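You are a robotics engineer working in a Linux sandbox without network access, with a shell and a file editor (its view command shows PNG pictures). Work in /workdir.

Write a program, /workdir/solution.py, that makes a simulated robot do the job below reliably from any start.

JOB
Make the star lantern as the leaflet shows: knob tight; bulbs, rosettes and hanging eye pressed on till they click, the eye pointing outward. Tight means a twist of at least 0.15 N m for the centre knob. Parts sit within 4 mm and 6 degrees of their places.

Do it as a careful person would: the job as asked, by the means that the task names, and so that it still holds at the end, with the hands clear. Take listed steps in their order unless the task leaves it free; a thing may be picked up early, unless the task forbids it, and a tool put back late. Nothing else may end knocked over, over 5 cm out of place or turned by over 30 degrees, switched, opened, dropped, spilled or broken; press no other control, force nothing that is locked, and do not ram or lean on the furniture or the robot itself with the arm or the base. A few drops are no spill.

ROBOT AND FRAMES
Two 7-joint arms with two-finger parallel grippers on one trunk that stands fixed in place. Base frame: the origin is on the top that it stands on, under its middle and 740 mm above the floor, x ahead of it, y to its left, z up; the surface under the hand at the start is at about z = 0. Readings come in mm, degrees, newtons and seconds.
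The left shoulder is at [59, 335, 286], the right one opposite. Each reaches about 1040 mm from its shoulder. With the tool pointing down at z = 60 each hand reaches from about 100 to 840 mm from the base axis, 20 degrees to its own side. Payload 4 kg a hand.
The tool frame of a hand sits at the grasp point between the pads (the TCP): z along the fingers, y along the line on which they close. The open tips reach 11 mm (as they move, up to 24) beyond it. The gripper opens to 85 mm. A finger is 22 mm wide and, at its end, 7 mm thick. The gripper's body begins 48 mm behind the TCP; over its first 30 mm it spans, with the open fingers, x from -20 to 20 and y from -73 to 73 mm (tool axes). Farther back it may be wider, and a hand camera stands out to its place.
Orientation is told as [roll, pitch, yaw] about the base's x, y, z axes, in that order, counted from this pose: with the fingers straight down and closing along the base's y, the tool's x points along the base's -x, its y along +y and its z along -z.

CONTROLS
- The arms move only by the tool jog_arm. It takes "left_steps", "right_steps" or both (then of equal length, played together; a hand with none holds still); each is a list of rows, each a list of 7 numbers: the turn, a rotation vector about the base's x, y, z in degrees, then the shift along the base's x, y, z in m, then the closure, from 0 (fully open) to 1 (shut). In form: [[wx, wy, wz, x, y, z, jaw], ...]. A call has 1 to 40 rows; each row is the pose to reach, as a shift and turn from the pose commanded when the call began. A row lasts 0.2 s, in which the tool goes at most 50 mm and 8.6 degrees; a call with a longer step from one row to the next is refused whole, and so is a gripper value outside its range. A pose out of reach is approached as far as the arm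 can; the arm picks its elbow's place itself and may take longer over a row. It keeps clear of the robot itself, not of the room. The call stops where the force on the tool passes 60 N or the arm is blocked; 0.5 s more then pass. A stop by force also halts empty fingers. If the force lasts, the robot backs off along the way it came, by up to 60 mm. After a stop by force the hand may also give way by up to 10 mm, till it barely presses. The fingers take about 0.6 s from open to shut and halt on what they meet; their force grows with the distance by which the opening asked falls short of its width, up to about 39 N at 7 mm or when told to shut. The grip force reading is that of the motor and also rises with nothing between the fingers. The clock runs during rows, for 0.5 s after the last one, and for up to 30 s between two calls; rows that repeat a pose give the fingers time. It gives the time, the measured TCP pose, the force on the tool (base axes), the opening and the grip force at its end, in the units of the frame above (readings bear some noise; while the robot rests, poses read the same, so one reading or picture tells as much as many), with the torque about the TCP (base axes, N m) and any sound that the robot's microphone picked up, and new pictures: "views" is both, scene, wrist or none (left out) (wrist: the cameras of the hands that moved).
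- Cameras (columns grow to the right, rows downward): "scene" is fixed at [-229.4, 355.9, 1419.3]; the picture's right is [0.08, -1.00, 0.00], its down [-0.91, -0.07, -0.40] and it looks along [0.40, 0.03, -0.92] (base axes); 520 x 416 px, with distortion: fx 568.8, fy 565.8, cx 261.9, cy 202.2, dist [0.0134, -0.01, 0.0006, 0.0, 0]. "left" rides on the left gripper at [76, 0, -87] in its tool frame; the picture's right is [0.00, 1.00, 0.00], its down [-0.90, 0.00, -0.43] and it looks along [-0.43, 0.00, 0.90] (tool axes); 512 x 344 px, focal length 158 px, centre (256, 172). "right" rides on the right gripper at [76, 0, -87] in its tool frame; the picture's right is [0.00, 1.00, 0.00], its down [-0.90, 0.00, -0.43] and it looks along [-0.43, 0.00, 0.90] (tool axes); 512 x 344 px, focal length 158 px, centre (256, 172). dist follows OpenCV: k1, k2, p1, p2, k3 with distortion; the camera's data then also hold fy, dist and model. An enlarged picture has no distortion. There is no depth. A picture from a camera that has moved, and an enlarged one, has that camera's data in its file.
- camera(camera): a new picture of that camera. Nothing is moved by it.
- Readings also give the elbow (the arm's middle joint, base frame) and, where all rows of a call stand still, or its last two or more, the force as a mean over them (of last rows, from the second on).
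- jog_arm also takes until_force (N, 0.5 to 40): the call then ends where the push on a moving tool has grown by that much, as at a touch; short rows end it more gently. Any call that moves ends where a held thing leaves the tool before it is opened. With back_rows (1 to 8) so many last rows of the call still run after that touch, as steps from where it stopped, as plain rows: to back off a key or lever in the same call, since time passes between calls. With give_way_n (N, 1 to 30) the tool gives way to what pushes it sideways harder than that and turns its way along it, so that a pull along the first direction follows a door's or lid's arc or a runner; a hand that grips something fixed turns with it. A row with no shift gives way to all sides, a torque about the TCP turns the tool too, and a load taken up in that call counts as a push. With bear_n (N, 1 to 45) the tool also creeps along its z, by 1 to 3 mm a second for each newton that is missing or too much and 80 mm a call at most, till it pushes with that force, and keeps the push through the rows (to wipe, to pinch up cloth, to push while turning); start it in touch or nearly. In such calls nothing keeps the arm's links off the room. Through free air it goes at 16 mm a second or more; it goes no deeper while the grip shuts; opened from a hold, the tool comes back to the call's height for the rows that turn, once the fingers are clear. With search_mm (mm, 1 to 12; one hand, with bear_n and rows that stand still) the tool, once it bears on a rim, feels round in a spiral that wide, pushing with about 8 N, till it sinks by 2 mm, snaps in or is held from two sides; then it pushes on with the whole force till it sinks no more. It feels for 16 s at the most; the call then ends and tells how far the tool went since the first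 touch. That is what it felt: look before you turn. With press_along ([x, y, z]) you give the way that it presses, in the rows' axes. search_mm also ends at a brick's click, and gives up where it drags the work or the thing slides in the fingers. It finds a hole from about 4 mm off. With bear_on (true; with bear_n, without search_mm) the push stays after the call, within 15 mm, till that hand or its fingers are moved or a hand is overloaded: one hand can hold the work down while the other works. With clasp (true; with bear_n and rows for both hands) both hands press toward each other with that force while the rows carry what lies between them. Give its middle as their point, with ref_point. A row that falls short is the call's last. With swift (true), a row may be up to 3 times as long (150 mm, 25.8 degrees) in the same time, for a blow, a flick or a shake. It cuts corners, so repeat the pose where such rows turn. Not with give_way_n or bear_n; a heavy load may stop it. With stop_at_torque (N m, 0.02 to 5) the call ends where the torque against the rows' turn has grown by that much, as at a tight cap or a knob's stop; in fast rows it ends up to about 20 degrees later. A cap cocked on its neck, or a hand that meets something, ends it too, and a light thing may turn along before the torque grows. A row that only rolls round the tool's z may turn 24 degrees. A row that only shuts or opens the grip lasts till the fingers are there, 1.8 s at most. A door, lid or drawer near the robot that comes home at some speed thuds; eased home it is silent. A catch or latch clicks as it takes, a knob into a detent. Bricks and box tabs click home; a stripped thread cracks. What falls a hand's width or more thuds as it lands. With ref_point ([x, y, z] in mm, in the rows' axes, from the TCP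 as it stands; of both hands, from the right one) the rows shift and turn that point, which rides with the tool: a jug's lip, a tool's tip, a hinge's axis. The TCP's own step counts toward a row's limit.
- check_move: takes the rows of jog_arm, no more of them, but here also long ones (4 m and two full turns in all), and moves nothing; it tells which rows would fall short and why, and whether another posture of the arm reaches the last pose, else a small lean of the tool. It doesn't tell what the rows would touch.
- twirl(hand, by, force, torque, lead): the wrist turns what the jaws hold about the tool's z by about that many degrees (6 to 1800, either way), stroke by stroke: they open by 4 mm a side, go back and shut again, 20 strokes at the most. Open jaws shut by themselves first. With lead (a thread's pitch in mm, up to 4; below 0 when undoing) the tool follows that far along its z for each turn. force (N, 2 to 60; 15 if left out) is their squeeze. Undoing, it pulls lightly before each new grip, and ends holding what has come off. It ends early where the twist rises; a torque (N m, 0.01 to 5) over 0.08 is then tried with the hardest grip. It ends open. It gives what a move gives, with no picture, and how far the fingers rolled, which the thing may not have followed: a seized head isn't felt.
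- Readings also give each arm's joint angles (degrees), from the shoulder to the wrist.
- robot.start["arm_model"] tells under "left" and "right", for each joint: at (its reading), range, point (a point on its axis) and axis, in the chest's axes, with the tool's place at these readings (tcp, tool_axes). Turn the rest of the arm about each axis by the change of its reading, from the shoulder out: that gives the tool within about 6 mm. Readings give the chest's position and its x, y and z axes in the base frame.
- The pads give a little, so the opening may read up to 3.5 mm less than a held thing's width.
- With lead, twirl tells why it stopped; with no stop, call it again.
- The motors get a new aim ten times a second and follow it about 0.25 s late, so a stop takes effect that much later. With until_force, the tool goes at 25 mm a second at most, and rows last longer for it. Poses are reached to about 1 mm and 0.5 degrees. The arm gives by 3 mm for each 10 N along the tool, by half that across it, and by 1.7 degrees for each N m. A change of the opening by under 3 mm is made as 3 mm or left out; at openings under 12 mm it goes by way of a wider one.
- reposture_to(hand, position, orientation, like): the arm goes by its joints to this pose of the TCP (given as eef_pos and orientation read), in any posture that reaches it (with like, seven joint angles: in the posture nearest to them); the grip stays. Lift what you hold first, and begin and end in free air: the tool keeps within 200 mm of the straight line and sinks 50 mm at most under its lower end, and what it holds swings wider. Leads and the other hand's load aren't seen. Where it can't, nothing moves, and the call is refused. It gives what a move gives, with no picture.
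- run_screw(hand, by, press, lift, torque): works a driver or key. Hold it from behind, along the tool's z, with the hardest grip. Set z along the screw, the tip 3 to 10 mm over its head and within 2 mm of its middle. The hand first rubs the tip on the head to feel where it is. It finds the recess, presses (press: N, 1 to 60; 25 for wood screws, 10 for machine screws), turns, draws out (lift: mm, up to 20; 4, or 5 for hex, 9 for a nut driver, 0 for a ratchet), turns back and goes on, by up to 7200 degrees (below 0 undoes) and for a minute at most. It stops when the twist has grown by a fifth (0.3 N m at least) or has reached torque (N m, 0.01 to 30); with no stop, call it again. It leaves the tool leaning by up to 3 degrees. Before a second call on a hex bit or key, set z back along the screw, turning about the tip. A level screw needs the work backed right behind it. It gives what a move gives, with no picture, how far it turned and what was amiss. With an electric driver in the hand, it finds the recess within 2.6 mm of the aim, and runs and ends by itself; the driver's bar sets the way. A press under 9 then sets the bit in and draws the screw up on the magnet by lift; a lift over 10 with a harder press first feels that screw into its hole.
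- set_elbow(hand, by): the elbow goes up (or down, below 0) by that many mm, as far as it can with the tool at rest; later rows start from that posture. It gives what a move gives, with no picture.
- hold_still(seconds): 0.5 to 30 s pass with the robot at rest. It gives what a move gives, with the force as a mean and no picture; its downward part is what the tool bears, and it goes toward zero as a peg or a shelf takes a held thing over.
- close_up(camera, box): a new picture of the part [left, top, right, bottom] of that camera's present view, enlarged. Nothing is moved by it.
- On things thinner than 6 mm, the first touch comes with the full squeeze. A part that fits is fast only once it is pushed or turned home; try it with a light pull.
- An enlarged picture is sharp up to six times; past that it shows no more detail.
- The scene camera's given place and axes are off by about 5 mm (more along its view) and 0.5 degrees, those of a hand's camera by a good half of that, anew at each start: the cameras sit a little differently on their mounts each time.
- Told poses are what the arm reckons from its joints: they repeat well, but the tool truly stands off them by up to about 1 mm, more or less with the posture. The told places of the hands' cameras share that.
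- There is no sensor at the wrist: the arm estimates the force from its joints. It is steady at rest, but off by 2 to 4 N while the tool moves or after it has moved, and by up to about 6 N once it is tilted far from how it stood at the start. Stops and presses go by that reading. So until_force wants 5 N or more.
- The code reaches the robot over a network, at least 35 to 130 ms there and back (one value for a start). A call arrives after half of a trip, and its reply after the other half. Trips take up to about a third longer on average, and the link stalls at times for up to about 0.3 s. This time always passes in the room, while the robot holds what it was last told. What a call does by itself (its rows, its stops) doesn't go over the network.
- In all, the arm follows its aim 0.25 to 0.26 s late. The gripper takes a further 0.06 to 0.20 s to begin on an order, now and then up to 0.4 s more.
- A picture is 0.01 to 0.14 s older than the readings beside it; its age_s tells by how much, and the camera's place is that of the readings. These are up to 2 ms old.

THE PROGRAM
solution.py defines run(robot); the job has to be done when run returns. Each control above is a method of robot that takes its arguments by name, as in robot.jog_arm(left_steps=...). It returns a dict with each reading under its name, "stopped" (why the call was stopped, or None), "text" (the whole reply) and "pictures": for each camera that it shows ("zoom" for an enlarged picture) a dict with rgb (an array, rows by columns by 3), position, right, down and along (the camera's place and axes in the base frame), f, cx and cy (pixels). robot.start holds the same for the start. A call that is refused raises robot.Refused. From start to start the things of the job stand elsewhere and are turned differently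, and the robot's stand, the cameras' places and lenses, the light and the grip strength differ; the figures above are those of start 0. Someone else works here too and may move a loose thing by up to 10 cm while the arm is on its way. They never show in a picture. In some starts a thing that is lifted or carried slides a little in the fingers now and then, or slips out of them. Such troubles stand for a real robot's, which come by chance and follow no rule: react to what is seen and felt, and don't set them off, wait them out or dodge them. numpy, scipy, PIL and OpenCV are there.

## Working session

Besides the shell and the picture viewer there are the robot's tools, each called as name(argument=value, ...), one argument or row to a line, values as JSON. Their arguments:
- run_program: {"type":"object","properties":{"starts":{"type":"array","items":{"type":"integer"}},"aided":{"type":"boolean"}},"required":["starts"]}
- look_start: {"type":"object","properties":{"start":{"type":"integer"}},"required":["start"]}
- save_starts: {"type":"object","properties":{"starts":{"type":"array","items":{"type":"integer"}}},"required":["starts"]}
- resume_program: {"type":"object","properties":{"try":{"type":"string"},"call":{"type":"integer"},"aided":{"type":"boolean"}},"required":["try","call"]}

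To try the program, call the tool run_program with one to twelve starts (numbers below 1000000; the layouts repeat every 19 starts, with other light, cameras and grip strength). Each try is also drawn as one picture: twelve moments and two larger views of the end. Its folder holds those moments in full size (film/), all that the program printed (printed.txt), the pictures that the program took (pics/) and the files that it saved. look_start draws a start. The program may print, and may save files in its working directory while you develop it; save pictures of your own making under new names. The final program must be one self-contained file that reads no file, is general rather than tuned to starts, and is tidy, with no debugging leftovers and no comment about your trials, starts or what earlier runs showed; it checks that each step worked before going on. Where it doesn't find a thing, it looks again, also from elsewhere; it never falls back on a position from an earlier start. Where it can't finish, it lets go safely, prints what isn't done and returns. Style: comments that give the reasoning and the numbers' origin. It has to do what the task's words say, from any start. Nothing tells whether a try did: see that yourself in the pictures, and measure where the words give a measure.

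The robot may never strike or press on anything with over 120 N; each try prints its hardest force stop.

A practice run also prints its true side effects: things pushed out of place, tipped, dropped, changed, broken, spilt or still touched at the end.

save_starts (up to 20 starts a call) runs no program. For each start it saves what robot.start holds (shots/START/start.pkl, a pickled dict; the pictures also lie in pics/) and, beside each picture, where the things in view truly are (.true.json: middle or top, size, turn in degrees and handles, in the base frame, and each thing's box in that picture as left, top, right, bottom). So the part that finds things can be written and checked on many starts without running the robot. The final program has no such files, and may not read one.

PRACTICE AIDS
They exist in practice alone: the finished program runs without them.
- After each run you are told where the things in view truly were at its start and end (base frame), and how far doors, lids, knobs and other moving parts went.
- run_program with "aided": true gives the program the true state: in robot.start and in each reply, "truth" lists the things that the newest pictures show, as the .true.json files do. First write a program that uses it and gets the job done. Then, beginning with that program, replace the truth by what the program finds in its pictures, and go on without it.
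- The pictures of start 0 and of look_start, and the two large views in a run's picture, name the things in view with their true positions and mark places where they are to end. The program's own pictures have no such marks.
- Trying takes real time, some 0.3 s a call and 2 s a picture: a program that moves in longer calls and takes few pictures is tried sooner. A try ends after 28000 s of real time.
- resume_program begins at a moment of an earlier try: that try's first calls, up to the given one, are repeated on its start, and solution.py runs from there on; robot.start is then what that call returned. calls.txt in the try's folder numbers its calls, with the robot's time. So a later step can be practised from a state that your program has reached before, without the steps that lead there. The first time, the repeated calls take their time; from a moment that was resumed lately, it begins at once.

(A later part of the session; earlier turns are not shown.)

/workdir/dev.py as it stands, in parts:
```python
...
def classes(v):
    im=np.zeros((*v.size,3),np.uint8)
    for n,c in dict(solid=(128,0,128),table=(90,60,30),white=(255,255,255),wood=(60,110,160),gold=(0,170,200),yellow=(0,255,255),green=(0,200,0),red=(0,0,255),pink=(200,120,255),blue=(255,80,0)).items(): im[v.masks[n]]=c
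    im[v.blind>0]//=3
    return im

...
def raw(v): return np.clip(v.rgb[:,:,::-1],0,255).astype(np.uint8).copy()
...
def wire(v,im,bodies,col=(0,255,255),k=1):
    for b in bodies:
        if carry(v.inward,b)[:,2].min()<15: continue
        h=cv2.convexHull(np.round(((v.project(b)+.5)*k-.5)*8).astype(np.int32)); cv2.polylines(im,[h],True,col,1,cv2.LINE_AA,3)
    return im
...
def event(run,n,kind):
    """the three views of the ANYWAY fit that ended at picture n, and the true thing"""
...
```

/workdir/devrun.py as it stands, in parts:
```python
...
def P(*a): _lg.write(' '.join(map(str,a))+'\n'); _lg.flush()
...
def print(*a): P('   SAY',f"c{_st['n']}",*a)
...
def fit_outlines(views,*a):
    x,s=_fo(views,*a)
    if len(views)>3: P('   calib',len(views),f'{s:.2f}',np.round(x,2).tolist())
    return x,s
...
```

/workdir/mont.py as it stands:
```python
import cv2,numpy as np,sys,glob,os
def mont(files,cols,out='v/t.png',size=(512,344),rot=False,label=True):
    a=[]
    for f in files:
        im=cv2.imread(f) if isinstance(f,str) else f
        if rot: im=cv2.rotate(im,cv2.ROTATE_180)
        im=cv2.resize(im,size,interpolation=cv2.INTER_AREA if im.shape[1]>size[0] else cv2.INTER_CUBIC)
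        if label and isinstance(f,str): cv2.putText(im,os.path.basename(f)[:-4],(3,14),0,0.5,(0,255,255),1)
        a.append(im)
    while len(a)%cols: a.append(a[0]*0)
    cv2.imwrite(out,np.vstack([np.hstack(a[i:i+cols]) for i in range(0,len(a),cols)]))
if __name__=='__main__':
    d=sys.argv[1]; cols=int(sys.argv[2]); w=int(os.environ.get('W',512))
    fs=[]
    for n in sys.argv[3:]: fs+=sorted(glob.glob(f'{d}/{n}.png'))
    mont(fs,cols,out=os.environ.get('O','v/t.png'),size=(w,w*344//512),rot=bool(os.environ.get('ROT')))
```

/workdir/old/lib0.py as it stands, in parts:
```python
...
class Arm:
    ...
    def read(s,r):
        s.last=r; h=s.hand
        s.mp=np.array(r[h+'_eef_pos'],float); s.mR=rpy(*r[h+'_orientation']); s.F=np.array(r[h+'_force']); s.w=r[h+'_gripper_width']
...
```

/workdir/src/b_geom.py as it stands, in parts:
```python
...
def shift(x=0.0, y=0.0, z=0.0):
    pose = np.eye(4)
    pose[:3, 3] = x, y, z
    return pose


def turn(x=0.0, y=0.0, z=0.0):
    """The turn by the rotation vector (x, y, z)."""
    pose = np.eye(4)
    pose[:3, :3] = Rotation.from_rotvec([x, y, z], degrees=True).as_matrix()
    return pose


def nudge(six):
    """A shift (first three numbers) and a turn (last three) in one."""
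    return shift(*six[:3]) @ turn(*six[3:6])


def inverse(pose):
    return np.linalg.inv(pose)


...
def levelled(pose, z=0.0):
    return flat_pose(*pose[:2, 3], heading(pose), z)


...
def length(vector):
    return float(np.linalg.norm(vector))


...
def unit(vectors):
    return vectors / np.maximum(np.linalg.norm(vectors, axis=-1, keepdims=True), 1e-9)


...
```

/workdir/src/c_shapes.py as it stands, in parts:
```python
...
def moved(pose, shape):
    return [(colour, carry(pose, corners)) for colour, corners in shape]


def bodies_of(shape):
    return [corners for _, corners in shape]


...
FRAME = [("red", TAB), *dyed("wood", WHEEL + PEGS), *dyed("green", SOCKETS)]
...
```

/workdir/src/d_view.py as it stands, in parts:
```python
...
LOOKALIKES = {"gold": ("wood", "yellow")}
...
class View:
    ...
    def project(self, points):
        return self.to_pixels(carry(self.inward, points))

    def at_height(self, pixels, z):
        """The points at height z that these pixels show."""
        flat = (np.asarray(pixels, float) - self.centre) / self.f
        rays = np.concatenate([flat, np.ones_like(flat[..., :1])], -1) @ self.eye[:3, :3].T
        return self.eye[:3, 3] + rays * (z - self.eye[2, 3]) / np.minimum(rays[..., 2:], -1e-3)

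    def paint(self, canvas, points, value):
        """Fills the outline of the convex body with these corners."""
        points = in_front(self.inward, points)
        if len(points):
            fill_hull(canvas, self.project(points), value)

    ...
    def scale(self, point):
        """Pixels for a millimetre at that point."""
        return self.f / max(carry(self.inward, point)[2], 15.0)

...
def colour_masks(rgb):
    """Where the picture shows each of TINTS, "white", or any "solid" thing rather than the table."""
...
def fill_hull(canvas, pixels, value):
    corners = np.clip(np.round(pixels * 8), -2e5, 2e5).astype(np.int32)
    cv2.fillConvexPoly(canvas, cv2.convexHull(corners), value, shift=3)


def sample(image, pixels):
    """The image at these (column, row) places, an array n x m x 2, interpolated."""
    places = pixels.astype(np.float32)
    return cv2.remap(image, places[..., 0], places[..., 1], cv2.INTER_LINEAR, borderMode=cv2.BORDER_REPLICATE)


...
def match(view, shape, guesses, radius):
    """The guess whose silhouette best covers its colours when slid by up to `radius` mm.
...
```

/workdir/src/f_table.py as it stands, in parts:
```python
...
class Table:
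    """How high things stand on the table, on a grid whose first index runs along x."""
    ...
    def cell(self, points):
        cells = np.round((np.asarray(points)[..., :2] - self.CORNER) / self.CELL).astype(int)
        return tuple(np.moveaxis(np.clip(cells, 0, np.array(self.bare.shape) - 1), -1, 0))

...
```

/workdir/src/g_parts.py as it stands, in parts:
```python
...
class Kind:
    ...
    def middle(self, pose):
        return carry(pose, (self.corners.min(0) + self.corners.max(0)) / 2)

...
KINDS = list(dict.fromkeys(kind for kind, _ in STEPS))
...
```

```bash
cd /workdir && ./p <<'E'
ev=pickle.load(open('evs2.pk','rb'))
for i,o in enumerate(ev):
    t=o['t']; bad=t is None or o['share']<=.5 or length(o['got']-t['centre'])>=4.5
    if bad and (t or o['kind'] in('knob','eye')): print(i,o['run'][-3:],o['n'],o['kind'],'L' if o['r']<185 else 'T',o['share'],o['tilt'],o['got'].round(),t and (t['name'][-6:],t['centre'],t['tilt']))
E
```

```text
9 100 604 bulb L 0.51 83 [408.  13.  40.] ('y bulb', [408.0, 14.0, 27.0], 0)
19 100 1084 flower L 0.49 153 [406. -30.  35.] ('flower', [409.0, -26.0, 37.0], 24)
22 100 1183 knob L 0.99 0 [ 476. -103.   10.] None
23 100 1469 eye T 0.97 166 [567. -72.   7.] None
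24 100 1500 eye L 0.94 166 [570. -72.   7.] None
25 100 1532 eye T 0.99 166 [ 541. -189.    7.] None
26 100 1563 eye T 0.99 0 [ 553. -194.    8.] None
45 101 1368 eye T 0.99 0 [ 494. -279.    8.] None
46 101 1399 eye T 0.99 0 [ 459. -281.    7.] None
47 101 1450 eye L 0.16 66 [531. -88.  22.] None
48 101 1469 eye L 0.52 50 [535. -87.  27.] None
49 101 1505 eye T 0.99 0 [422. 155.   7.] None
54 102 504 bulb L 0.52 84 [414.  16.  41.] ('y bulb', [414.0, 16.0, 27.0], 0)
67 102 1019 knob L 0.65 84 [ 472. -141.   12.] None
68 102 1054 knob T 1.0 179 [ 539. -212.   10.] None
69 102 1086 knob T 1.0 179 [ 544. -226.   10.] None
75 102 1351 rosette L 0.77 179 [515.  38.  14.] ('osette', [515.0, 40.0, 20.0], 0)
81 102 1570 rosette L 0.71 29 [383.  49.  20.] ('osette', [383.0, 49.0, 11.0], 180)
82 102 1602 rosette T 0.6 35 [384. 165.  20.] ('osette', [386.0, 165.0, 11.0], 180)
83 102 1635 rosette T 0.61 43 [369. 160.  19.] ('osette', [369.0, 161.0, 11.0], 180)
84 102 1667 rosette T 0.62 57 [391. 159.  20.] ('osette', [387.0, 165.0, 14.0], 132)
86 102 1736 rosette T 0.66 14 [409. 240.  18.] ('osette', [409.0, 240.0, 11.0], 180)
87 102 1767 rosette T 0.64 21 [416. 240.  18.] ('osette', [417.0, 241.0, 11.0], 180)
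88 102 1804 rosette T 0.59 34 [375. 193.  20.] ('osette', [377.0, 193.0, 11.0], 180)
89 102 1836 rosette T 0.61 26 [388. 207.  19.] ('osette', [387.0, 210.0, 11.0], 180)
90 102 1868 rosette T 0.65 13 [383. 205.  18.] ('osette', [383.0, 206.0, 11.0], 180)
92 102 1944 rosette T 0.65 64 [381. 195.  21.] ('osette', [375.0, 200.0, 18.0], 90)
93 102 1977 rosette T 0.61 42 [371. 196.  20.] ('osette', [372.0, 196.0, 11.0], 180)
107 103 702 green point L 0.45 7 [345. 207.  19.] (' point', [347.0, 209.0, 18.0], 0)
109 103 755 green point L 0.45 6 [355. 231.  18.] (' point', [360.0, 236.0, 18.0], 0)
110 103 764 green point L 0.54 172 [359. 237.  11.] (' point', [360.0, 236.0, 18.0], 0)
124 103 1381 knob L 0.57 33 [429. 166.  16.] None
125 103 1413 knob T 0.99 179 [500.  79.  10.] None
126 103 1448 knob L 0.88 180 [508. 102.  10.] None
127 103 1482 knob T 0.76 70 [498.  88.  14.] None
128 103 1548 knob T 0.84 71 [506.  83.  14.] None
129 103 1616 knob T 0.93 179 [516.  98.  10.] None
133 103 1980 eye L 0.23 93 [592. 273.  22.] None
134 103 2000 eye L 0.19 91 [589. 270.  27.] None
135 103 2013 eye L 0.24 129 [583. 268.  28.] None
136 103 2091 eye L 0.19 46 [593. 261.  20.] None
137 103 2139 eye L 0.17 52 [594. 263.  23.] None
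138 103 2294 eye L 0.22 67 [592. 268.  25.] ('ng eye', [597.0, 270.0, 29.0], 47)
152 105 716 knob L 0.79 111 [458. -93.  13.] None
153 105 749 knob T 0.84 68 [ 545. -204.   14.] None
154 105 782 knob T 0.98 180 [ 539. -201.   10.] None
155 105 864 knob T 0.76 58 [ 263. -225.   14.] None
156 105 900 knob T 0.98 154 [ 226. -306.   10.] None
157 105 1032 knob T 0.96 179 [ 210. -342.   10.] None
162 106 330 bulb L 0.52 78 [456. -38.  41.] ('y bulb', [455.0, -39.0, 27.0], 0)
175 106 1000 knob L 0.49 13 [435. -89.  34.] None
176 106 1036 knob L 0.21 42 [427. -73.  16.] ('e knob', [415.0, -71.0, 26.0], 180)
177 106 1059 knob L 0.34 45 [418. -74.  33.] ('e knob', [415.0, -71.0, 26.0], 180)
178 106 1127 knob L 0.33 28 [423. -70.  21.] None
179 106 1176 knob T 0.12 24 [ 272. -577.   44.] None
180 106 1258 knob L 0.27 33 [407. -65.  24.] None
181 106 1282 knob L 0.33 99 [405. -67.  32.] None
182 106 1351 knob L 0.25 95 [412. -67.  28.] ('e knob', [403.0, -63.0, 30.0], 112)
183 106 1374 knob T 0.07 29 [ 398. -566.    1.] None
189 107 238 green point L 0.47 9 [329.  12.  25.] (' point', [328.0, 13.0, 27.0], 16)
203 107 836 knob L 0.71 1 [ 380. -124.   10.] None
204 107 865 knob L 0.9 1 [ 380. -123.   10.] None
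208 107 1195 eye L 0.66 7 [581. -27.  19.] None
209 107 1232 eye T 0.99 0 [501. 240.   7.] None
210 108 259 green point L 0.21 34 [413. -10.  37.] (' point', [399.0, -12.0, 43.0], 17)
211 108 267 green point L 0.15 8 [414.   8.  20.] (' point', [399.0, -12.0, 43.0], 17)
212 108 289 green point L 0.11 4 [416.   3.  15.] (' point', [398.0, -11.0, 30.0], 6)
213 108 311 green point L 0.14 5 [416.   4.  13.] (' point', [398.0, -11.0, 30.0], 6)
221 108 1027 bulb L 0.5 4 [301. -43.  10.] ('y bulb', [302.0, -43.0, 8.0], 79)
231 108 1505 knob L 0.9 1 [ 406. -136.    9.] None
232 108 1535 knob T 1.0 1 [501. -41.   9.] None
233 108 1930 rosette T 0.07 2 [412. -37.  14.] ('osette', [416.0, -20.0, 14.0], 132)
234 108 1940 rosette T 0.66 127 [419. -21.  19.] ('osette', [416.0, -20.0, 14.0], 132)
251 109 977 knob L 0.93 6 [ 318. -182.   10.] None
252 110 490 bulb L 0.41 46 [374.  31.  14.] ('y bulb', [375.0, 28.0, 14.0], 126)
253 110 499 bulb L 0.41 42 [374.  30.  14.] ('y bulb', [375.0, 28.0, 14.0], 126)
262 110 871 bulb L 0.46 45 [371.  33.  14.] ('y bulb', [371.0, 29.0, 13.0], 122)
266 110 1025 knob L 0.81 0 [ 490. -135.   10.] None
272 110 1362 rosette T 0.65 56 [ 217. -150.   20.] ('osette', [211.0, -151.0, 14.0], 132)
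273 110 1395 rosette T 0.58 35 [ 221. -199.   20.] ('osette', [223.0, -200.0, 11.0], 180)
274 110 1429 rosette T 0.61 124 [ 217. -203.   19.] ('osette', [217.0, -203.0, 14.0], 131)
276 110 1534 eye L 0.85 0 [555. -21.   8.] None
277 110 1563 eye T 0.99 0 [555. -22.   8.] None
281 111 352 green point L 0.38 171 [340. -61.  12.] (' point', [338.0, -65.0, 33.0], 23)
282 111 369 green point L 0.35 20 [337. -66.  37.] (' point', [338.0, -65.0, 33.0], 23)
303 111 1835 rosette T 0.6 22 [ 378. -226.   18.] ('osette', [380.0, -225.0, 11.0], 180)
304 111 1870 rosette T 0.63 23 [ 423. -247.   19.] ('osette', [425.0, -246.0, 11.0], 180)
305 111 1903 rosette T 0.65 23 [ 418. -245.   19.] ('osette', [420.0, -244.0, 11.0], 180)
306 111 1936 rosette T 0.64 25 [ 423. -247.   19.] ('osette', [422.0, -246.0, 11.0], 180)
307 111 1973 rosette T 0.68 33 [ 507. -320.   20.] ('osette', [509.0, -320.0, 11.0], 180)
308 111 2005 rosette T 0.63 33 [ 492. -313.   20.] ('osette', [494.0, -313.0, 11.0], 180)
309 111 2037 rosette T 0.66 23 [ 489. -316.   19.] ('osette', [490.0, -315.0, 11.0], 180)
310 111 2069 rosette T 0.64 23 [ 492. -320.   19.] ('osette', [493.0, -320.0, 11.0], 180)
```

```bash
cd /workdir && cat >> dev.py <<'E'
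KN={k.name:k for k in KINDS}
def evl(): return pickle.load(open('/workdir/evs2.pk','rb'))
def evi(i):
    o=evl()[i]; k=KN[o['kind']]; vs,mid,_,p=event(o['run'],o['n'],k); return vs,mid,k,p,o
def crop(v,im,mid,span):
    c=v.project(mid); r=span/2*v.scale(mid); s=240/(2*r)
    return cv2.warpAffine(im,np.array([[s,0,120-s*c[0]],[0,s,120-s*c[1]]]),(240,240))
def showev(ids,poses=None,cls=True):
    ims=[]
    for j,i in enumerate(ids):
        vs,mid,k,p,o=evi(i); c=np.array(o['t']['centre']) if o['t'] else o['got']; row=[]
        for v in vs:
            im=raw(v)
            if poses is not None: wire(v,im,bodies_of(moved(poses[j],k.shape)))
            row.append(crop(v,im,c,k.size+40))
        cv2.putText(row[0],str(i),(3,14),0,.5,(0,255,255),1)
        if cls: row+=[crop(v,classes(v),c,k.size+40) for v in vs]
        ims+=row
    mont(ims,6,size=(240,240))
E
./p <<'E'
showev([9,82,84,127,252])
E
```

```text
(no output)
```

View /workdir/v/t.png

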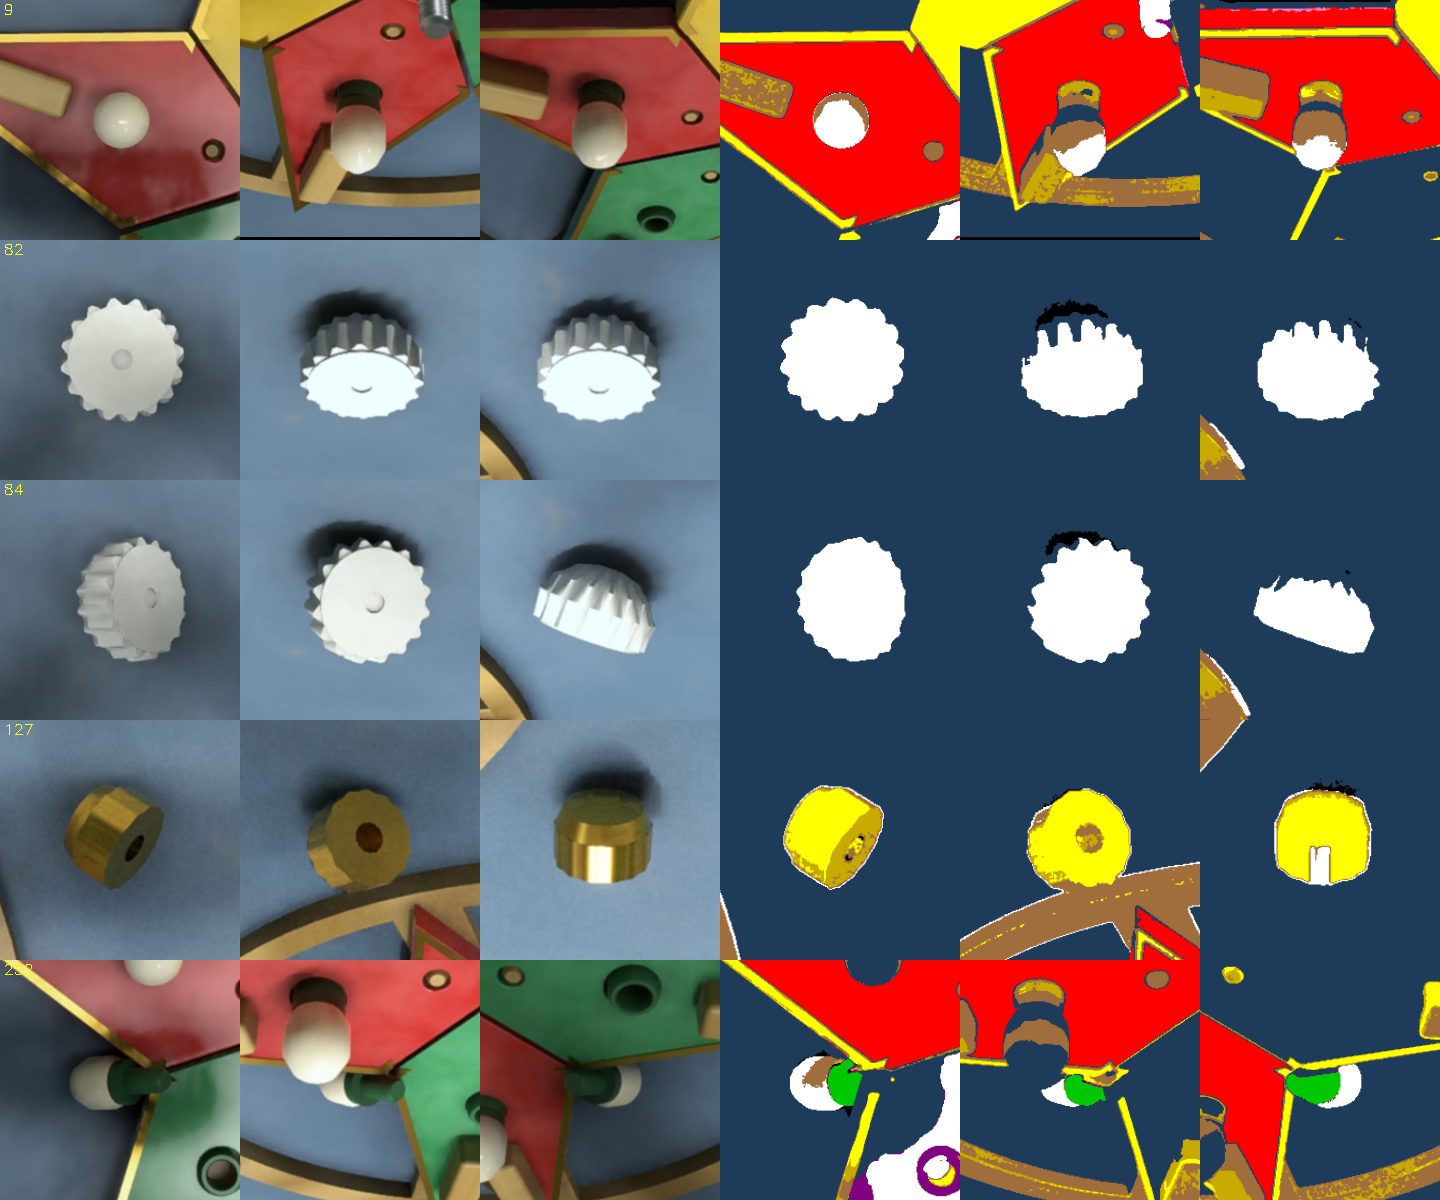

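```bash
cd /workdir && ./p <<'E'
E=evl()
print({(o['t']['name'],tuple(o['t']['size'])) for o in E if o['t'] and o['t']['tilt']==0 and o['kind'] in('knob','rosette','eye')})
print([(i,o['t']['centre'][2],o['t']['tilt']) for i,o in enumerate(E) if o['t'] and o['kind'] in('knob','rosette') and o['t']['tilt'] not in(0,180)])
ims=[]
for i in (153,128,272,274,92):
    vs,mid,k,p,o=evi(i); c=np.array(o['t']['centre']) if o['t'] else o['got']
    for v in vs:
        cc=v.project(c); r=(k.size+12)/2*v.scale(c); s=300/(2*r)
        ims.append(cv2.warpAffine(np.clip(raw(v)*1.3,0,255).astype(np.uint8),np.array([[s,0,150-s*cc[0]],[0,s,150-s*cc[1]]]),(300,300),flags=cv2.INTER_CUBIC))
mont(ims,5,size=(300,300))
E
```

```text
{('white rosette', (36.0, 36.0, 22.0)), ('centre knob', (27.0, 27.0, 19.0))}
[(73, 13.0, 90), (77, 18.0, 81), (84, 14.0, 132), (92, 18.0, 90), (94, 14.0, 131), (182, 30.0, 112), (184, 14.0, 132), (233, 14.0, 132), (234, 14.0, 132), (267, 19.0, 43), (272, 14.0, 132), (274, 14.0, 131)]
```

View /workdir/v/t.png

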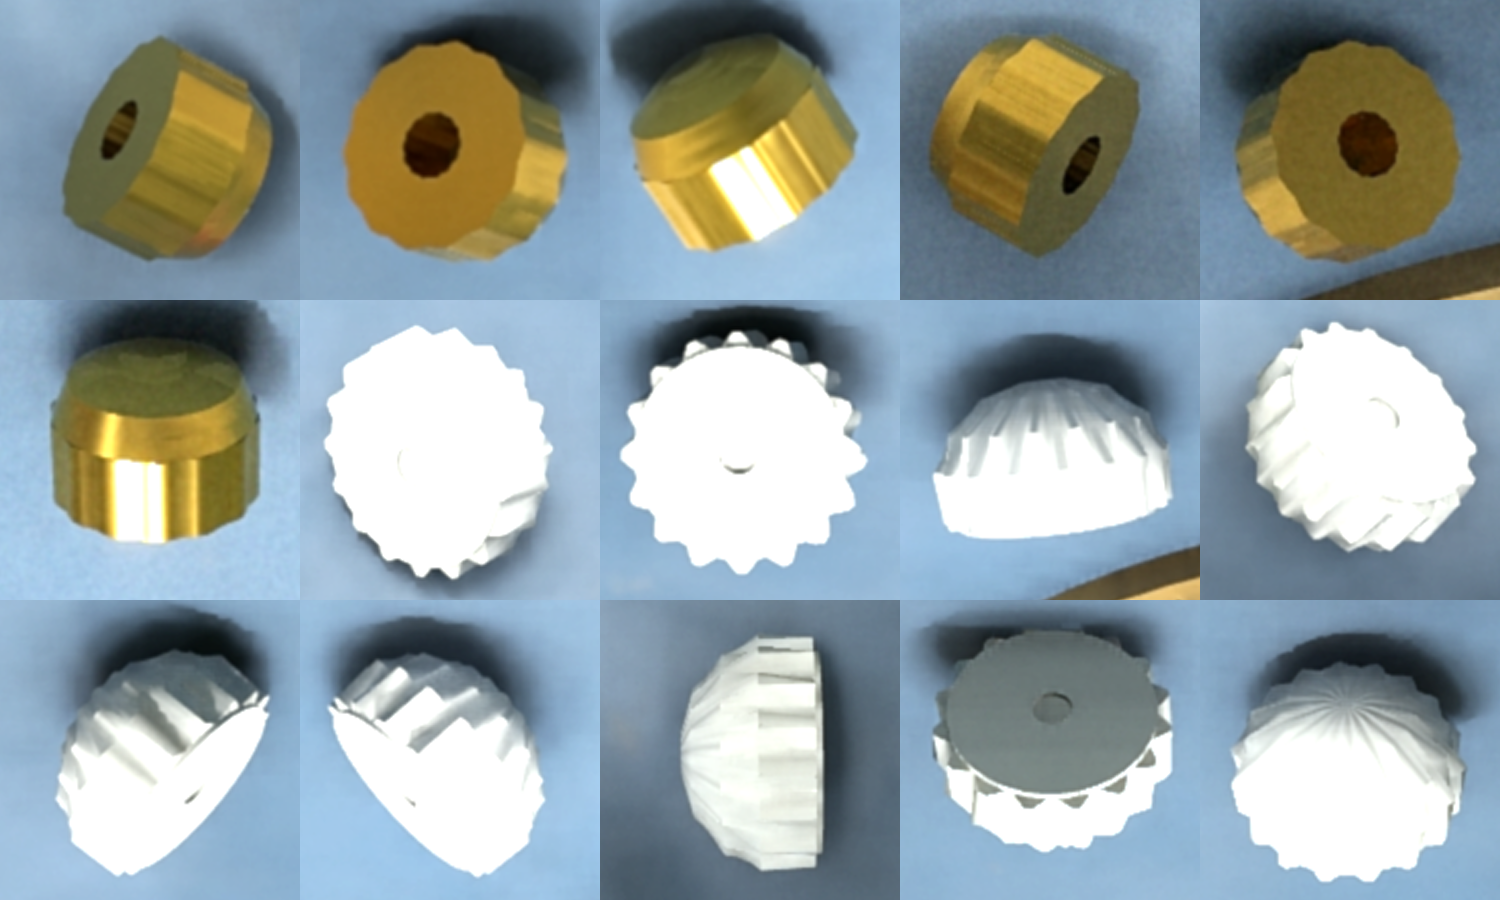

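```bash
cd /workdir && cat > new1.py <<'E'
from scipy.spatial import ConvexHull
def looks(kind):
    return [kind.shape[0], ("wood", kind.shape[1][1])] if kind.gilt else kind.shape

def skin(shape, count):
    """Points spread evenly over the shape's surface, with their outward normals and colours."""
    hulls = [ConvexHull(corners) for _, corners in shape]
    faces = np.vstack([hull.points[hull.simplices] for hull in hulls])
    normals = np.vstack([hull.equations[:, :3] for hull in hulls])
    colours = np.repeat([colour for colour, _ in shape], [len(hull.simplices) for hull in hulls])
    areas = np.linalg.norm(np.cross(faces[:, 1] - faces[:, 0], faces[:, 2] - faces[:, 0]), axis=1)
    chance = np.random.default_rng(0)
    drawn = chance.choice(len(faces), 20 * count, p=areas / areas.sum())
    points = np.einsum("ni,nij->nj", chance.dirichlet([1, 1, 1], len(drawn)), faces[drawn])
    off = np.column_stack([points + 0.2 * normals[drawn], np.ones(len(drawn))])
    outside = np.all([(off @ hull.equations.T).max(1) > 0 for hull in hulls], 0)
    points, drawn = points[outside], drawn[outside]
    # Each next point is the one farthest from those before it.
    chosen, gaps = [], np.full(len(points), np.inf)
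    for _ in range(count):
        chosen.append(gaps.argmax())
        gaps = np.minimum(gaps, np.linalg.norm(points - points[chosen[-1]], axis=1))
    return points[chosen], normals[drawn[chosen]], colours[drawn[chosen]]

def evidence(view, background, colour, point):
    """How each pixel speaks for (1) or against (-1) a thing of that colour before the background."""
    masks, scale = colour_masks(view.rgb), view.scale(point)
    brush = cv2.getStructuringElement(cv2.MORPH_ELLIPSE, (2 * round(2 * scale) + 1,) * 2)
    names = ["table", *dict(background)]
    canvas = np.zeros(view.size, np.uint8)
    for own, corners in background:
        view.paint(canvas, corners, names.index(own))
    due = {name: cv2.dilate((canvas == k).astype(np.uint8), brush) > 0 for k, name in enumerate(names)}
    value=view.rgb.max(-1)
    lit = value > PAR['lit'] * np.median(value[masks["table"]]) if masks["table"].any() else True
    explained = np.any([due[name] & masks[name] & (lit if name=="table" else True) for name in names], 0)
    alike = np.any([due.get(name, np.zeros(view.size,bool)) for name in (colour, *LOOKALIKES.get(colour, ()))], 0)
    weight = np.select([view.blind > 0, masks[colour] & alike, masks[colour], explained, masks["solid"]], [0, 0, 1, -1, PAR['un']], 0)
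    return cv2.GaussianBlur(weight.astype(np.float32), (0, 0), PAR['blur'] * scale)

PAR=dict(lit=.7,un=.5,blur=.8,gap=.2,n=200)
def scorer(views, kind, middle, background, support):
    points, normals, colours = skin(looks(kind), PAR['n'])
    points = (points - kind.middle(np.eye(4))).astype(np.float32); normals=normals.astype(np.float32)
    maps=[{c: evidence(view, background, c, middle) for c in set(colours)} for view in views]
    tops=[]
    for view in views:
        top=np.zeros(view.size,np.uint8)
        for b in sorted(bodies_of(background),key=lambda b:b[:,2].max()): view.paint(top,b,int(b[:,2].max()))
        tops.append(top)
    def gap(turns, places):
        spread = points @ np.swapaxes(turns, 1, 2) + places[:, None]
        return spread,(spread[..., 2] - support(spread)).min(1)
    def score(turns, places, parts=False):
        turns=turns.astype(np.float32); places=places.astype(np.float32)
        spread,g=gap(turns,places); total=0; area=0
        for view,m,top in zip(views,maps,tops):
            pixels=view.project(spread)
            facing=np.maximum(np.einsum("nj,njk->nk",unit(view.eye[:3,3]-places),turns)@normals.T,0)
            e=np.zeros(facing.shape,np.float32)
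            for c in m: e[:,colours==c]=sample(m[c],pixels[:,colours==c])
            e=np.where(sample(top,pixels)>spread[...,2]+3,np.maximum(e,0),e)
            total=total+(e*facing).mean(1)*4/len(views); area=area+facing.mean(1)*4/len(views)
        if parts: return total,area,g
        return total-PAR['gap']*np.clip((np.abs(g)-1)/6,0,1)
    return gap,score
def seek(views, kind, middle, background, support, seed=0):
    gap,score=scorer(views, kind, middle, background, support)
    chance=np.random.default_rng(seed); N=6000
    turns=Rotation.random(N,random_state=chance)
    flat=Rotation.from_rotvec(chance.normal(0,10,(N,3)),degrees=True)*Rotation.from_euler("z",chance.uniform(0,360,(N,1)),degrees=True)*Rotation.from_matrix(kind.lying[:3,:3])
    turns=turns.as_matrix(); turns[::2]=flat.as_matrix()[::2]
    places=middle+chance.normal(0,5+kind.size/10,(N,3))
    places[:,2]-=gap(turns,places)[1]
    scores=score(turns,places)
    for k,size in enumerate(np.geomspace(1,0.1,16)):
        keep=np.argsort(-scores)[:max(6,int(80*0.82**k))]
        turns,places,scores=turns[keep],places[keep],scores[keep]; n=len(keep); L=40
        steps=chance.normal(0,size,(n*L,6))*chance.uniform(0.2,1,(n*L,1)); steps[::L]=0
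        t=Rotation.from_rotvec(steps[:,3:]*PAR.get('ang',400)/kind.size**.7,degrees=True).as_matrix()@np.repeat(turns,L,0); p=np.repeat(places,L,0)+steps[:,:3]*5
        s=score(t,p); best=s.reshape(n,L).argmax(1)+np.arange(n)*L
        turns,places,scores=t[best],p[best],s[best]
    b=scores.argmax(); pose=shift(*places[b]); pose[:3,:3]=turns[b]
    tot,area,g=score(turns[[b]],places[[b]],True)
    return pose@shift(*-kind.middle(np.eye(4))),scores[b],(tot/area)[0],g[0]
_tb=Table()
def setup(p):
    fr=p['frame']; bg=moved(fr,FRAME+[q for k,s in p['mounted'] for q in moved(s,looks(k))])
    H=np.zeros(_tb.bare.shape,np.uint8)
    for b in sorted(bodies_of(moved(levelled(fr)@inverse(fr),bg)),key=lambda b:b[:,2].max()): fill_hull(H,((b[:,:2]-_tb.CORNER)/2)[:,::-1],int(round(b[:,2].max())))
    H=cv2.erode(H,np.ones((3,3),np.uint8))
    return bg,(lambda pts:H[_tb.cell(pts)])
E
./p <<'E'
exec(open('new1.py').read())
ids=[9,82,84,127,252,210]; poses=[]
for i in ids:
    vs,mid,k,p,o=evi(i); t0=time.time(); bg,sup=setup(p); m=vs[0].at_height(vs[0].project(mid),10)
    pose,s,mean,g=seek(vs,k,m,bg,sup); poses.append(pose)
    print(i,k.name,f'{s:.2f} {mean:.2f} gap {g:.1f}',k.middle(pose),round(math.degrees(math.acos(pose[2,2]))),o['t'] and (o['t']['centre'],o['t']['tilt']),round(time.time()-t0,1))
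showev(ids,poses,False)
E
```

```text
9 bulb 0.46 0.45 gap -1.1 [409.1   13.21  33.41] 26 ([408.0, 14.0, 27.0], 0) 1.5
82 rosette 0.94 0.85 gap -1.0 [388.08 164.89  15.59] 22 ([386.0, 165.0, 11.0], 180) 1.4
84 rosette 0.87 0.84 gap -0.2 [387.37 162.6   14.53] 139 ([387.0, 165.0, 14.0], 132) 1.5
127 knob 0.91 0.84 gap -0.0 [499.75  88.15   9.87] 169 None 1.8
252 bulb 0.62 0.67 gap -0.5 [374.79  28.78  13.54] 121 ([375.0, 28.0, 14.0], 126) 1.5
210 green point 0.79 0.68 gap 0.3 [398.67 -11.18  43.44] 17 ([399.0, -12.0, 43.0], 17) 1.4
```

View /workdir/v/t.png

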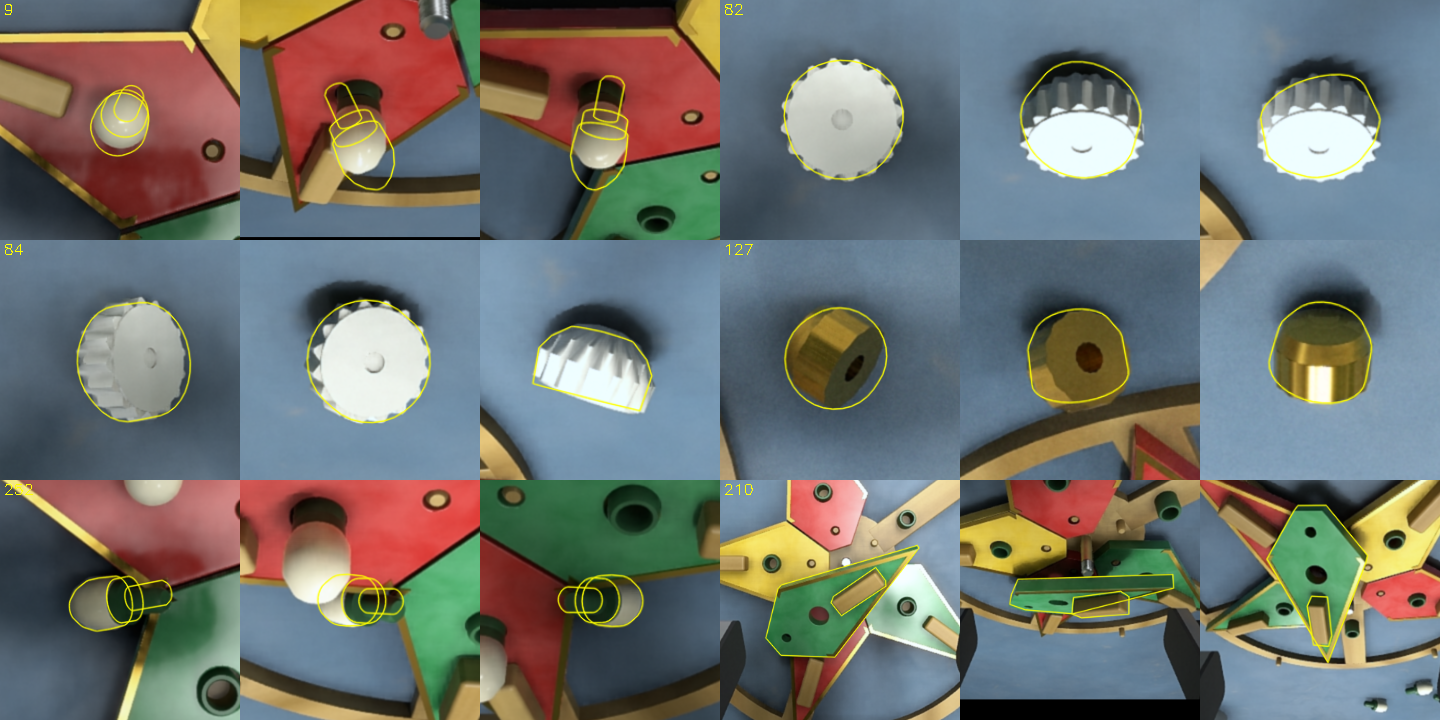

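```bash
cd /workdir && python3 - <<'E'
s=open('new1.py').read()
s=s.replace('''        return spread,(spread[..., 2] - support(spread)).min(1)''','''        under=support(spread); gap.bare=under.max(1)==0
        return spread,(spread[..., 2] - under).min(1)''')
s=s.replace('''        return total-PAR['gap']*np.clip((np.abs(g)-1)/6,0,1)''','''        rests=dict(knob=[0,90,112,180],rosette=[0,87,131,180]).get(kind.name)
        if rests:
            off=np.abs(np.degrees(np.arccos(np.clip(turns[:,2,2],-1,1)))[:,None]-rests).min(1)
            total=total-PAR['rest']*gap.bare*np.clip((off-2)/12,0,1)
        return total-PAR['gap']*np.clip((np.abs(g)-1)/6,0,1)''').replace("n=200)","n=200,rest=.2)")
open('new1.py','w').write(s)
E
cat > tst.py <<'E'
from dev import *
import multiprocessing as mp
cv2.setNumThreads(1)
exec(open('new1.py').read())
EV=evl()
LAB=eval(open('lab.txt').read())
def one(a):
    i,par=a; PAR.update(par); vs,mid,k,p,o=evi(i); bg,sup=setup(p); m=vs[0].at_height(vs[0].project(mid),10)
    pose,s,mean,g=seek(vs,k,m,bg,sup)[:4]
    t=o['t']; tilt=math.degrees(math.acos(np.clip(pose[2,2],-1,1)))
    if i in LAB: t=dict(centre=o['got'] if t is None else t['centre'],tilt=LAB[i])
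    return i,k.name,o['r']<185,s,mean,g,tilt,t and length(k.middle(pose)-t['centre']),t and t['tilt'],pose
def runs(ids,par={},verbose=True):
    with mp.Pool(2) as P: R=P.map(one,[(i,par) for i in ids])
    bad=[r for r in R if r[7] is not None and (r[7]>5 or abs(r[6]-r[8])>(18 if r[1]!='bulb' else 25))]
    print(par,'n',sum(r[7] is not None for r in R),'bad',len(bad),[r[0] for r in bad])
    if verbose:
        for r in bad: print('  ',r[0],r[1],'L' if r[2] else 'T','s %.2f mean %.2f gap %.1f tilt %.0f err %.1f true %d'%r[3:9])
    return R
E
echo "{22:0,23:166,24:166,25:166,26:0,45:0,46:0,49:0,68:180,69:180,125:180,126:180,127:112,128:112,129:180,152:112,153:112,154:180,157:180,203:0,204:0,209:0,231:0,232:0,251:0,266:0,276:0,277:0}" > lab.txt
OMP_NUM_THREADS=1 python3 - <<'E'
from tst import *
R=runs(range(len(EV))); pickle.dump(R,open('R1.pk','wb'))
E
```

```text
{} n 284 bad 34 [9, 19, 20, 42, 45, 54, 59, 77, 90, 104, 107, 108, 110, 111, 126, 127, 138, 143, 150, 154, 162, 173, 177, 201, 221, 222, 224, 225, 230, 264, 277, 290, 308, 310]
   9 bulb L s 0.46 mean 0.45 gap -1.1 tilt 26 err 6.5 true 0
   19 flower L s 1.38 mean 0.96 gap -1.0 tilt 157 err 9.2 true 24
   20 flower L s 1.31 mean 0.94 gap 0.3 tilt 157 err 8.2 true 24
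   42 flower L s 1.09 mean 0.94 gap -0.0 tilt 156 err 8.9 true 25
   45 eye T s 0.89 mean 0.84 gap -1.1 tilt 163 err 3.2 true 0
   54 bulb L s 0.50 mean 0.53 gap -1.1 tilt 28 err 6.7 true 0
   59 bulb L s 0.55 mean 0.53 gap 0.2 tilt 51 err 4.6 true 0
   77 rosette T s 0.88 mean 0.81 gap 0.0 tilt 133 err 3.6 true 81
   90 rosette T s 0.85 mean 0.78 gap 0.9 tilt 2 err 1.7 true 180
   104 green point L s 0.71 mean 0.57 gap -1.0 tilt 2 err 5.0 true 0
   107 green point L s 0.64 mean 0.50 gap -0.8 tilt 5 err 6.2 true 0
   108 green point L s 0.58 mean 0.46 gap -0.8 tilt 4 err 11.3 true 0
   110 green point L s 0.56 mean 0.49 gap -0.1 tilt 4 err 6.8 true 0
   111 green point L s 0.68 mean 0.54 gap -0.6 tilt 2 err 5.2 true 0
   126 knob L s 0.87 mean 0.82 gap -1.0 tilt 112 err 3.4 true 180
   127 knob T s 0.90 mean 0.84 gap 0.1 tilt 178 err 4.5 true 112
   138 eye L s 0.97 mean 0.85 gap 1.0 tilt 150 err 5.7 true 47
   143 bulb L s 0.55 mean 0.52 gap 0.9 tilt 59 err 6.6 true 0
   150 green point L s 0.58 mean 0.48 gap -1.1 tilt 3 err 5.4 true 0
   154 knob T s 0.85 mean 0.82 gap -1.0 tilt 114 err 3.1 true 180
   162 bulb L s 0.40 mean 0.44 gap -1.0 tilt 29 err 5.7 true 0
   173 flower L s 1.31 mean 0.97 gap -1.0 tilt 168 err 7.8 true 16
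   177 knob L s 0.77 mean 0.71 gap -1.0 tilt 152 err 2.4 true 180
   201 flower L s 1.14 mean 0.93 gap -0.5 tilt 157 err 8.6 true 24
   221 bulb L s 0.48 mean 0.44 gap -0.8 tilt 75 err 5.9 true 79
   222 bulb L s 0.53 mean 0.49 gap -1.0 tilt 77 err 5.8 true 79
   224 flower L s 1.14 mean 0.86 gap 0.3 tilt 163 err 10.1 true 25
   225 flower L s 1.27 mean 0.95 gap 0.0 tilt 159 err 9.2 true 23
   230 flower L s 1.14 mean 0.86 gap -0.2 tilt 158 err 11.2 true 27
   264 flower L s 1.47 mean 0.99 gap -0.8 tilt 157 err 9.1 true 24
   277 eye T s 0.88 mean 0.84 gap -1.1 tilt 162 err 3.3 true 0
   290 bulb T s 1.02 mean 0.89 gap 0.3 tilt 42 err 20.7 true 79
   308 rosette T s 0.87 mean 0.79 gap 1.0 tilt 2 err 2.7 true 180
   310 rosette T s 0.88 mean 0.79 gap 0.9 tilt 2 err 1.8 true 180
```

```bash
cd /workdir && cat >> new1.py <<'E'

def cands(views,kind,middle,bg,sup):
    found=seek(views,kind,middle,bg,sup)[0]; gap,score=scorer(views,kind,middle,bg,sup)
    middle=kind.middle(found); pivot, centred = shift(*middle), shift(*-kind.middle(np.eye(4)))
    def cover(attitude):
        return sum(match(view, kind.solid, [pivot @ attitude @ centred], 4)[1] for view in views)
    def fit(attitude,spread=(4,4,4,15,15,15),reaches=(7,5,3,2,1.2)):
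        x, share = fit_outlines(views, kind.solid,
            lambda x: [shift(*x[6 + 2 * k:8 + 2 * k]) @ view.inward @ pivot @ nudge(x) @ attitude @ centred for k, view in enumerate(views)],
            list(spread) + [1, 1] * len(views), reaches)
        return pivot @ nudge(x) @ attitude @ centred, share
    A=inverse(pivot)@found@inverse(centred); out=[('stay',*fit(A,(.3,.3,.3,1,1,1),(2,1.2))),('found',*fit(A))]
    for nm,f in (('fx',turn(x=180)),('fy',turn(y=180))): out.append((nm,*fit(A@f)))
    for tilt in (0, 30, 60, 90, 115, 135, 180):
        yaws = range(0, 360, 20) if tilt % 180 or kind.turns == 1 else [0]
        rolls = range(0, 360, 90) if tilt % 180 and kind.turns == 1 else [0]
        attitudes = [turn(z=yaw) @ turn(y=tilt) @ turn(z=roll) for yaw in yaws for roll in rolls]
        out += [(f't{tilt}',*fit(a)) for a in sorted(attitudes, key=cover)[-2:]]
    res=[]
    for nm,pose,share in out:
        tot,area,g=score(pose[None,:3,:3],kind.middle(pose)[None],True)
        res.append(dict(nm=nm,pose=pose,share=share,tot=tot[0],area=area[0],gap=g[0],bare=gap.bare[0]))
    return res
E
cat >> tst.py <<'E'
def two(i):
    vs,mid,k,p,o=evi(i); bg,sup=setup(p); m=vs[0].at_height(vs[0].project(mid),10); t=o['t']
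    if i in LAB: t=dict(centre=o['got'] if t is None else t['centre'],tilt=LAB[i])
    return i,k.name,o['r']<185,t,cands(vs,k,m,bg,sup)
E
OMP_NUM_THREADS=1 timeout 570 python3 - <<'E'
from tst import *
ids=[i for i,o in enumerate(EV) if o['r']<185 or o['kind'] in('knob','rosette','eye') or i%6==0 or i==290]
print(len(ids))
with mp.Pool(2) as P: R=P.map(two,ids,chunksize=2)
pickle.dump(R,open('R2.pk','wb'))
E
```

```text
204
```

```bash
cd /workdir && cat > rank.py <<'E'
from dev import *
R=pickle.load(open(sys.argv[1] if len(sys.argv)>1 else 'R2.pk','rb'))
RESTS=dict(knob=[0,90,112,180],rosette=[0,87,131,180])
def tl(p): return math.degrees(math.acos(np.clip(p[2,2],-1,1)))
def good(k,t,c): return length(KN[k].middle(c['pose'])-t['centre'])<5 and abs(tl(c['pose'])-t['tilt'])<(25 if k=='bulb' else 18)
def ev(we,wg,wr,names=None,wt=0,show=False):
    bad=[]
    for i,k,on,t,cs in R:
        if t is None: continue
        def merit(c):
            off=min(abs(tl(c['pose'])-r) for r in RESTS[k]) if k in RESTS else 0
            return c['share']+we*c['tot']-wg*np.clip((abs(c['gap'])-1)/6,0,1)-wr*c['bare']*np.clip((off-2)/12,0,1)-wt*KN[k].tilt(c['pose'])/180
        use=[c for c in cs if names is None or c['nm'] in names]; b=max(use,key=merit)
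        if not good(k,t,b):
            bad.append(i); g=max([c for c in use if good(k,t,c)],key=merit,default=None)
            f=lambda c:c and f"{c['nm']} sh {c['share']:.2f} ev {c['tot']:.2f} gap {c['gap']:.1f} tilt {tl(c['pose']):.0f} err {length(KN[k].middle(c['pose'])-t['centre']):.1f}"
            if show: print(i,k,'L' if on else 'T',t['tilt'],'|',f(b),'|',f(g))
    return bad
if __name__=='__main__':
    print('no good candidate',[i for i,k,on,t,cs in R if t and not any(good(k,t,c) for c in cs)])
    for we in (0,.5,1,2):
        for wg in (.1,.2,.4): print(we,wg,[len(ev(we,wg,wr)) for wr in (0,.1,.2,.4)])
    print(len(ev(1,.2,.2,('stay','found','fx','fy'))))
    ev(1,.2,.2,show=True)
E
python3 rank.py
```

```text
no good candidate [9, 108, 110, 290]
0 0.1 [14, 14, 14, 17]
0 0.2 [16, 16, 16, 17]
0 0.4 [19, 19, 19, 20]
0.5 0.1 [10, 10, 10, 12]
0.5 0.2 [14, 14, 14, 14]
0.5 0.4 [16, 16, 16, 16]
1 0.1 [13, 13, 13, 15]
1 0.2 [14, 14, 14, 14]
1 0.4 [16, 16, 16, 16]
2 0.1 [17, 17, 17, 19]
2 0.2 [17, 17, 17, 17]
2 0.4 [18, 18, 18, 18]
22
9 bulb L 0 | found sh 0.48 ev 0.51 gap -4.8 tilt 13 err 7.3 | None
19 flower L 24 | found sh 0.89 ev 1.36 gap -0.2 tilt 157 err 8.4 | fy sh 0.89 ev 1.23 gap 1.3 tilt 24 err 1.2
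20 flower L 24 | found sh 0.85 ev 1.28 gap 0.0 tilt 157 err 8.2 | fy sh 0.85 ev 1.16 gap 1.4 tilt 23 err 1.4
54 bulb L 0 | stay sh 0.39 ev 0.50 gap -1.0 tilt 28 err 6.7 | t0 sh 0.52 ev 0.56 gap -9.3 tilt 9 err 3.0
59 bulb L 0 | t30 sh 0.49 ev 0.52 gap -0.8 tilt 38 err 6.0 | t30 sh 0.63 ev 0.53 gap -6.7 tilt 21 err 4.5
108 green point L 0 | stay sh 0.20 ev 0.58 gap -0.9 tilt 4 err 11.3 | None
110 green point L 0 | stay sh 0.44 ev 0.56 gap -0.2 tilt 4 err 6.7 | None
162 bulb L 0 | stay sh 0.43 ev 0.41 gap -1.1 tilt 29 err 5.6 | t0 sh 0.53 ev 0.42 gap -10.3 tilt 9 err 2.3
173 flower L 16 | found sh 0.94 ev 1.32 gap -2.5 tilt 164 err 8.5 | t0 sh 0.99 ev 1.17 gap 0.6 tilt 15 err 1.3
177 knob L 180 | found sh 0.31 ev 0.74 gap -0.4 tilt 149 err 3.1 | t180 sh 0.26 ev 0.72 gap 0.3 tilt 175 err 2.2
201 flower L 24 | found sh 0.81 ev 1.13 gap -0.2 tilt 157 err 8.7 | fy sh 0.87 ev 1.01 gap 1.9 tilt 23 err 2.5
225 flower L 23 | found sh 0.84 ev 1.27 gap -0.5 tilt 157 err 8.7 | t30 sh 0.85 ev 1.13 gap -0.2 tilt 23 err 1.1
264 flower L 24 | found sh 0.95 ev 1.45 gap 0.2 tilt 157 err 7.6 | fy sh 0.96 ev 1.31 gap 1.1 tilt 23 err 1.5
290 bulb T 79 | found sh 0.18 ev 1.02 gap -1.1 tilt 42 err 20.2 | None
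```

```bash
cd /workdir && ./p <<'E'
R={r[0]:r for r in pickle.load(open('R2.pk','rb'))}
ids=[108,110,290,177,138,59]
showev(ids,[R[i][4][0]['pose'] for i in ids],False)
E
W=130 ./seg 021_start100 6 "SAY|plan|ANYWAY|DROP|RESULT|snap" | head -20;  W=130 ./seg 021_start103 4 "SAY|plan|ANYWAY|DROP|RESULT|snap" | head -40
```

```text
 p0567 ANYWAY 0.85 [ 439.8 -466.5 10.8] [ 439.7 -466.7 9.9] tilt 1 head 26 low 1.5
 plan 1.74 left direct | lean 35 str 0.41 intr 0.00 | lean 55 str 0.01 intr 0.00
 DROP bulb [ 18.3 57.4 153.8]
 SAY c588 bulb: it slipped in the fingers
 p0604 ANYWAY 0.51 [404. 14.2 36.7] [407.7 13.3 40.2] tilt 83 head -176 low 22.0
 plan 0.50 right RESCUE0 [415.7 162.5] tilt 0 | lean 28 str 0.01 intr 0.00 | lean 55 str 0.09 intr 0.00
 p0642 ANYWAY 0.85 [422.2 143.1 10.1] [422.3 143. 11.5] tilt 13 head -14 low 1.3
 plan 0.07 left RESCUE0 [424.3 157.5] tilt 0 | lean 8 str 0.00 intr 0.00 | lean 20 str 0.00 intr 0.00
 p0678 ANYWAY 0.80 [416.3 160. 10.7] [416.4 159.8 9.5] tilt 0 head 68 low 1.1
 plan 0.82 right direct | lean 55 str 0.09 intr 0.00 | lean 35 str 0.03 intr 0.00
 c701 t1078 jog_a {'bear_n': 19} [ 0.7 -0.5 0.7] F [1.1, -3.2, 18.9] Mz 0.4 w 16.3 25.8 ['heard: snap']
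 RESULT bulb ok 151
 p0669 ANYWAY 0.85 [560.1 662.2 11.9] [559.8 662.4 10.7] tilt 0 head 18 low -0.1
 plan 0.29 left direct | lean 20 str 0.12 intr 0.00 | lean 20 str 0.02 intr 0.00
 DROP green point [-66.2 -48.5 96.5]
 SAY c686 green point: it slipped in the fingers
 p0702 ANYWAY 0.45 [344.8 209.3 18.2] [345.1 206.6 19. ] tilt 7 head -148 low 3.4
 plan 0.15 left direct | lean 20 str 0.02 intr 0.00 | lean 20 str 0.02 intr 0.00
 SAY c710 green point: the fingers didn't get hold of it
 p0725 ANYWAY 0.57 [344.8 209. 18.1] [346.4 207.8 19.7] tilt 14 head -144 low 3.0
 plan 0.78 left RESCUE0 [358.2 530.5] tilt 0 | lean 35 str 0.03 intr 0.00 | lean 35 str 0.00 intr 0.00
 p0755 ANYWAY 0.45 [355.5 230.3 15.1] [355.4 230.6 17.7] tilt 6 head -149 low 2.6
 p0764 ANYWAY 0.54 [357.4 234.9 18.8] [358.9 236.6 10.8] tilt 172 head -145 low -2.4
 plan 31.14 left RESCUE2 [487.1 582.3] tilt 80 | lean 49 str 0.82 intr 1.50 | lean 55 str 0.10 intr 0.00
 p0794 ANYWAY 0.64 [364.8 215.9 17.7] [366.4 213.9 19.8] tilt 9 head -143 low 5.2
 plan 0.34 left RESCUE0 [358.2 530.5] tilt 0 | lean 18 str 0.03 intr 0.00 | lean 20 str 0.00 intr 0.00
 p0824 ANYWAY 0.85 [339.7 519.9 11.3] [339.8 520.4 11.2] tilt 0 head -149 low 0.6
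 plan 0.13 left direct | lean 20 str 0.00 intr 0.00 | lean 20 str 0.02 intr 0.00
 RESULT green point ok 192
```

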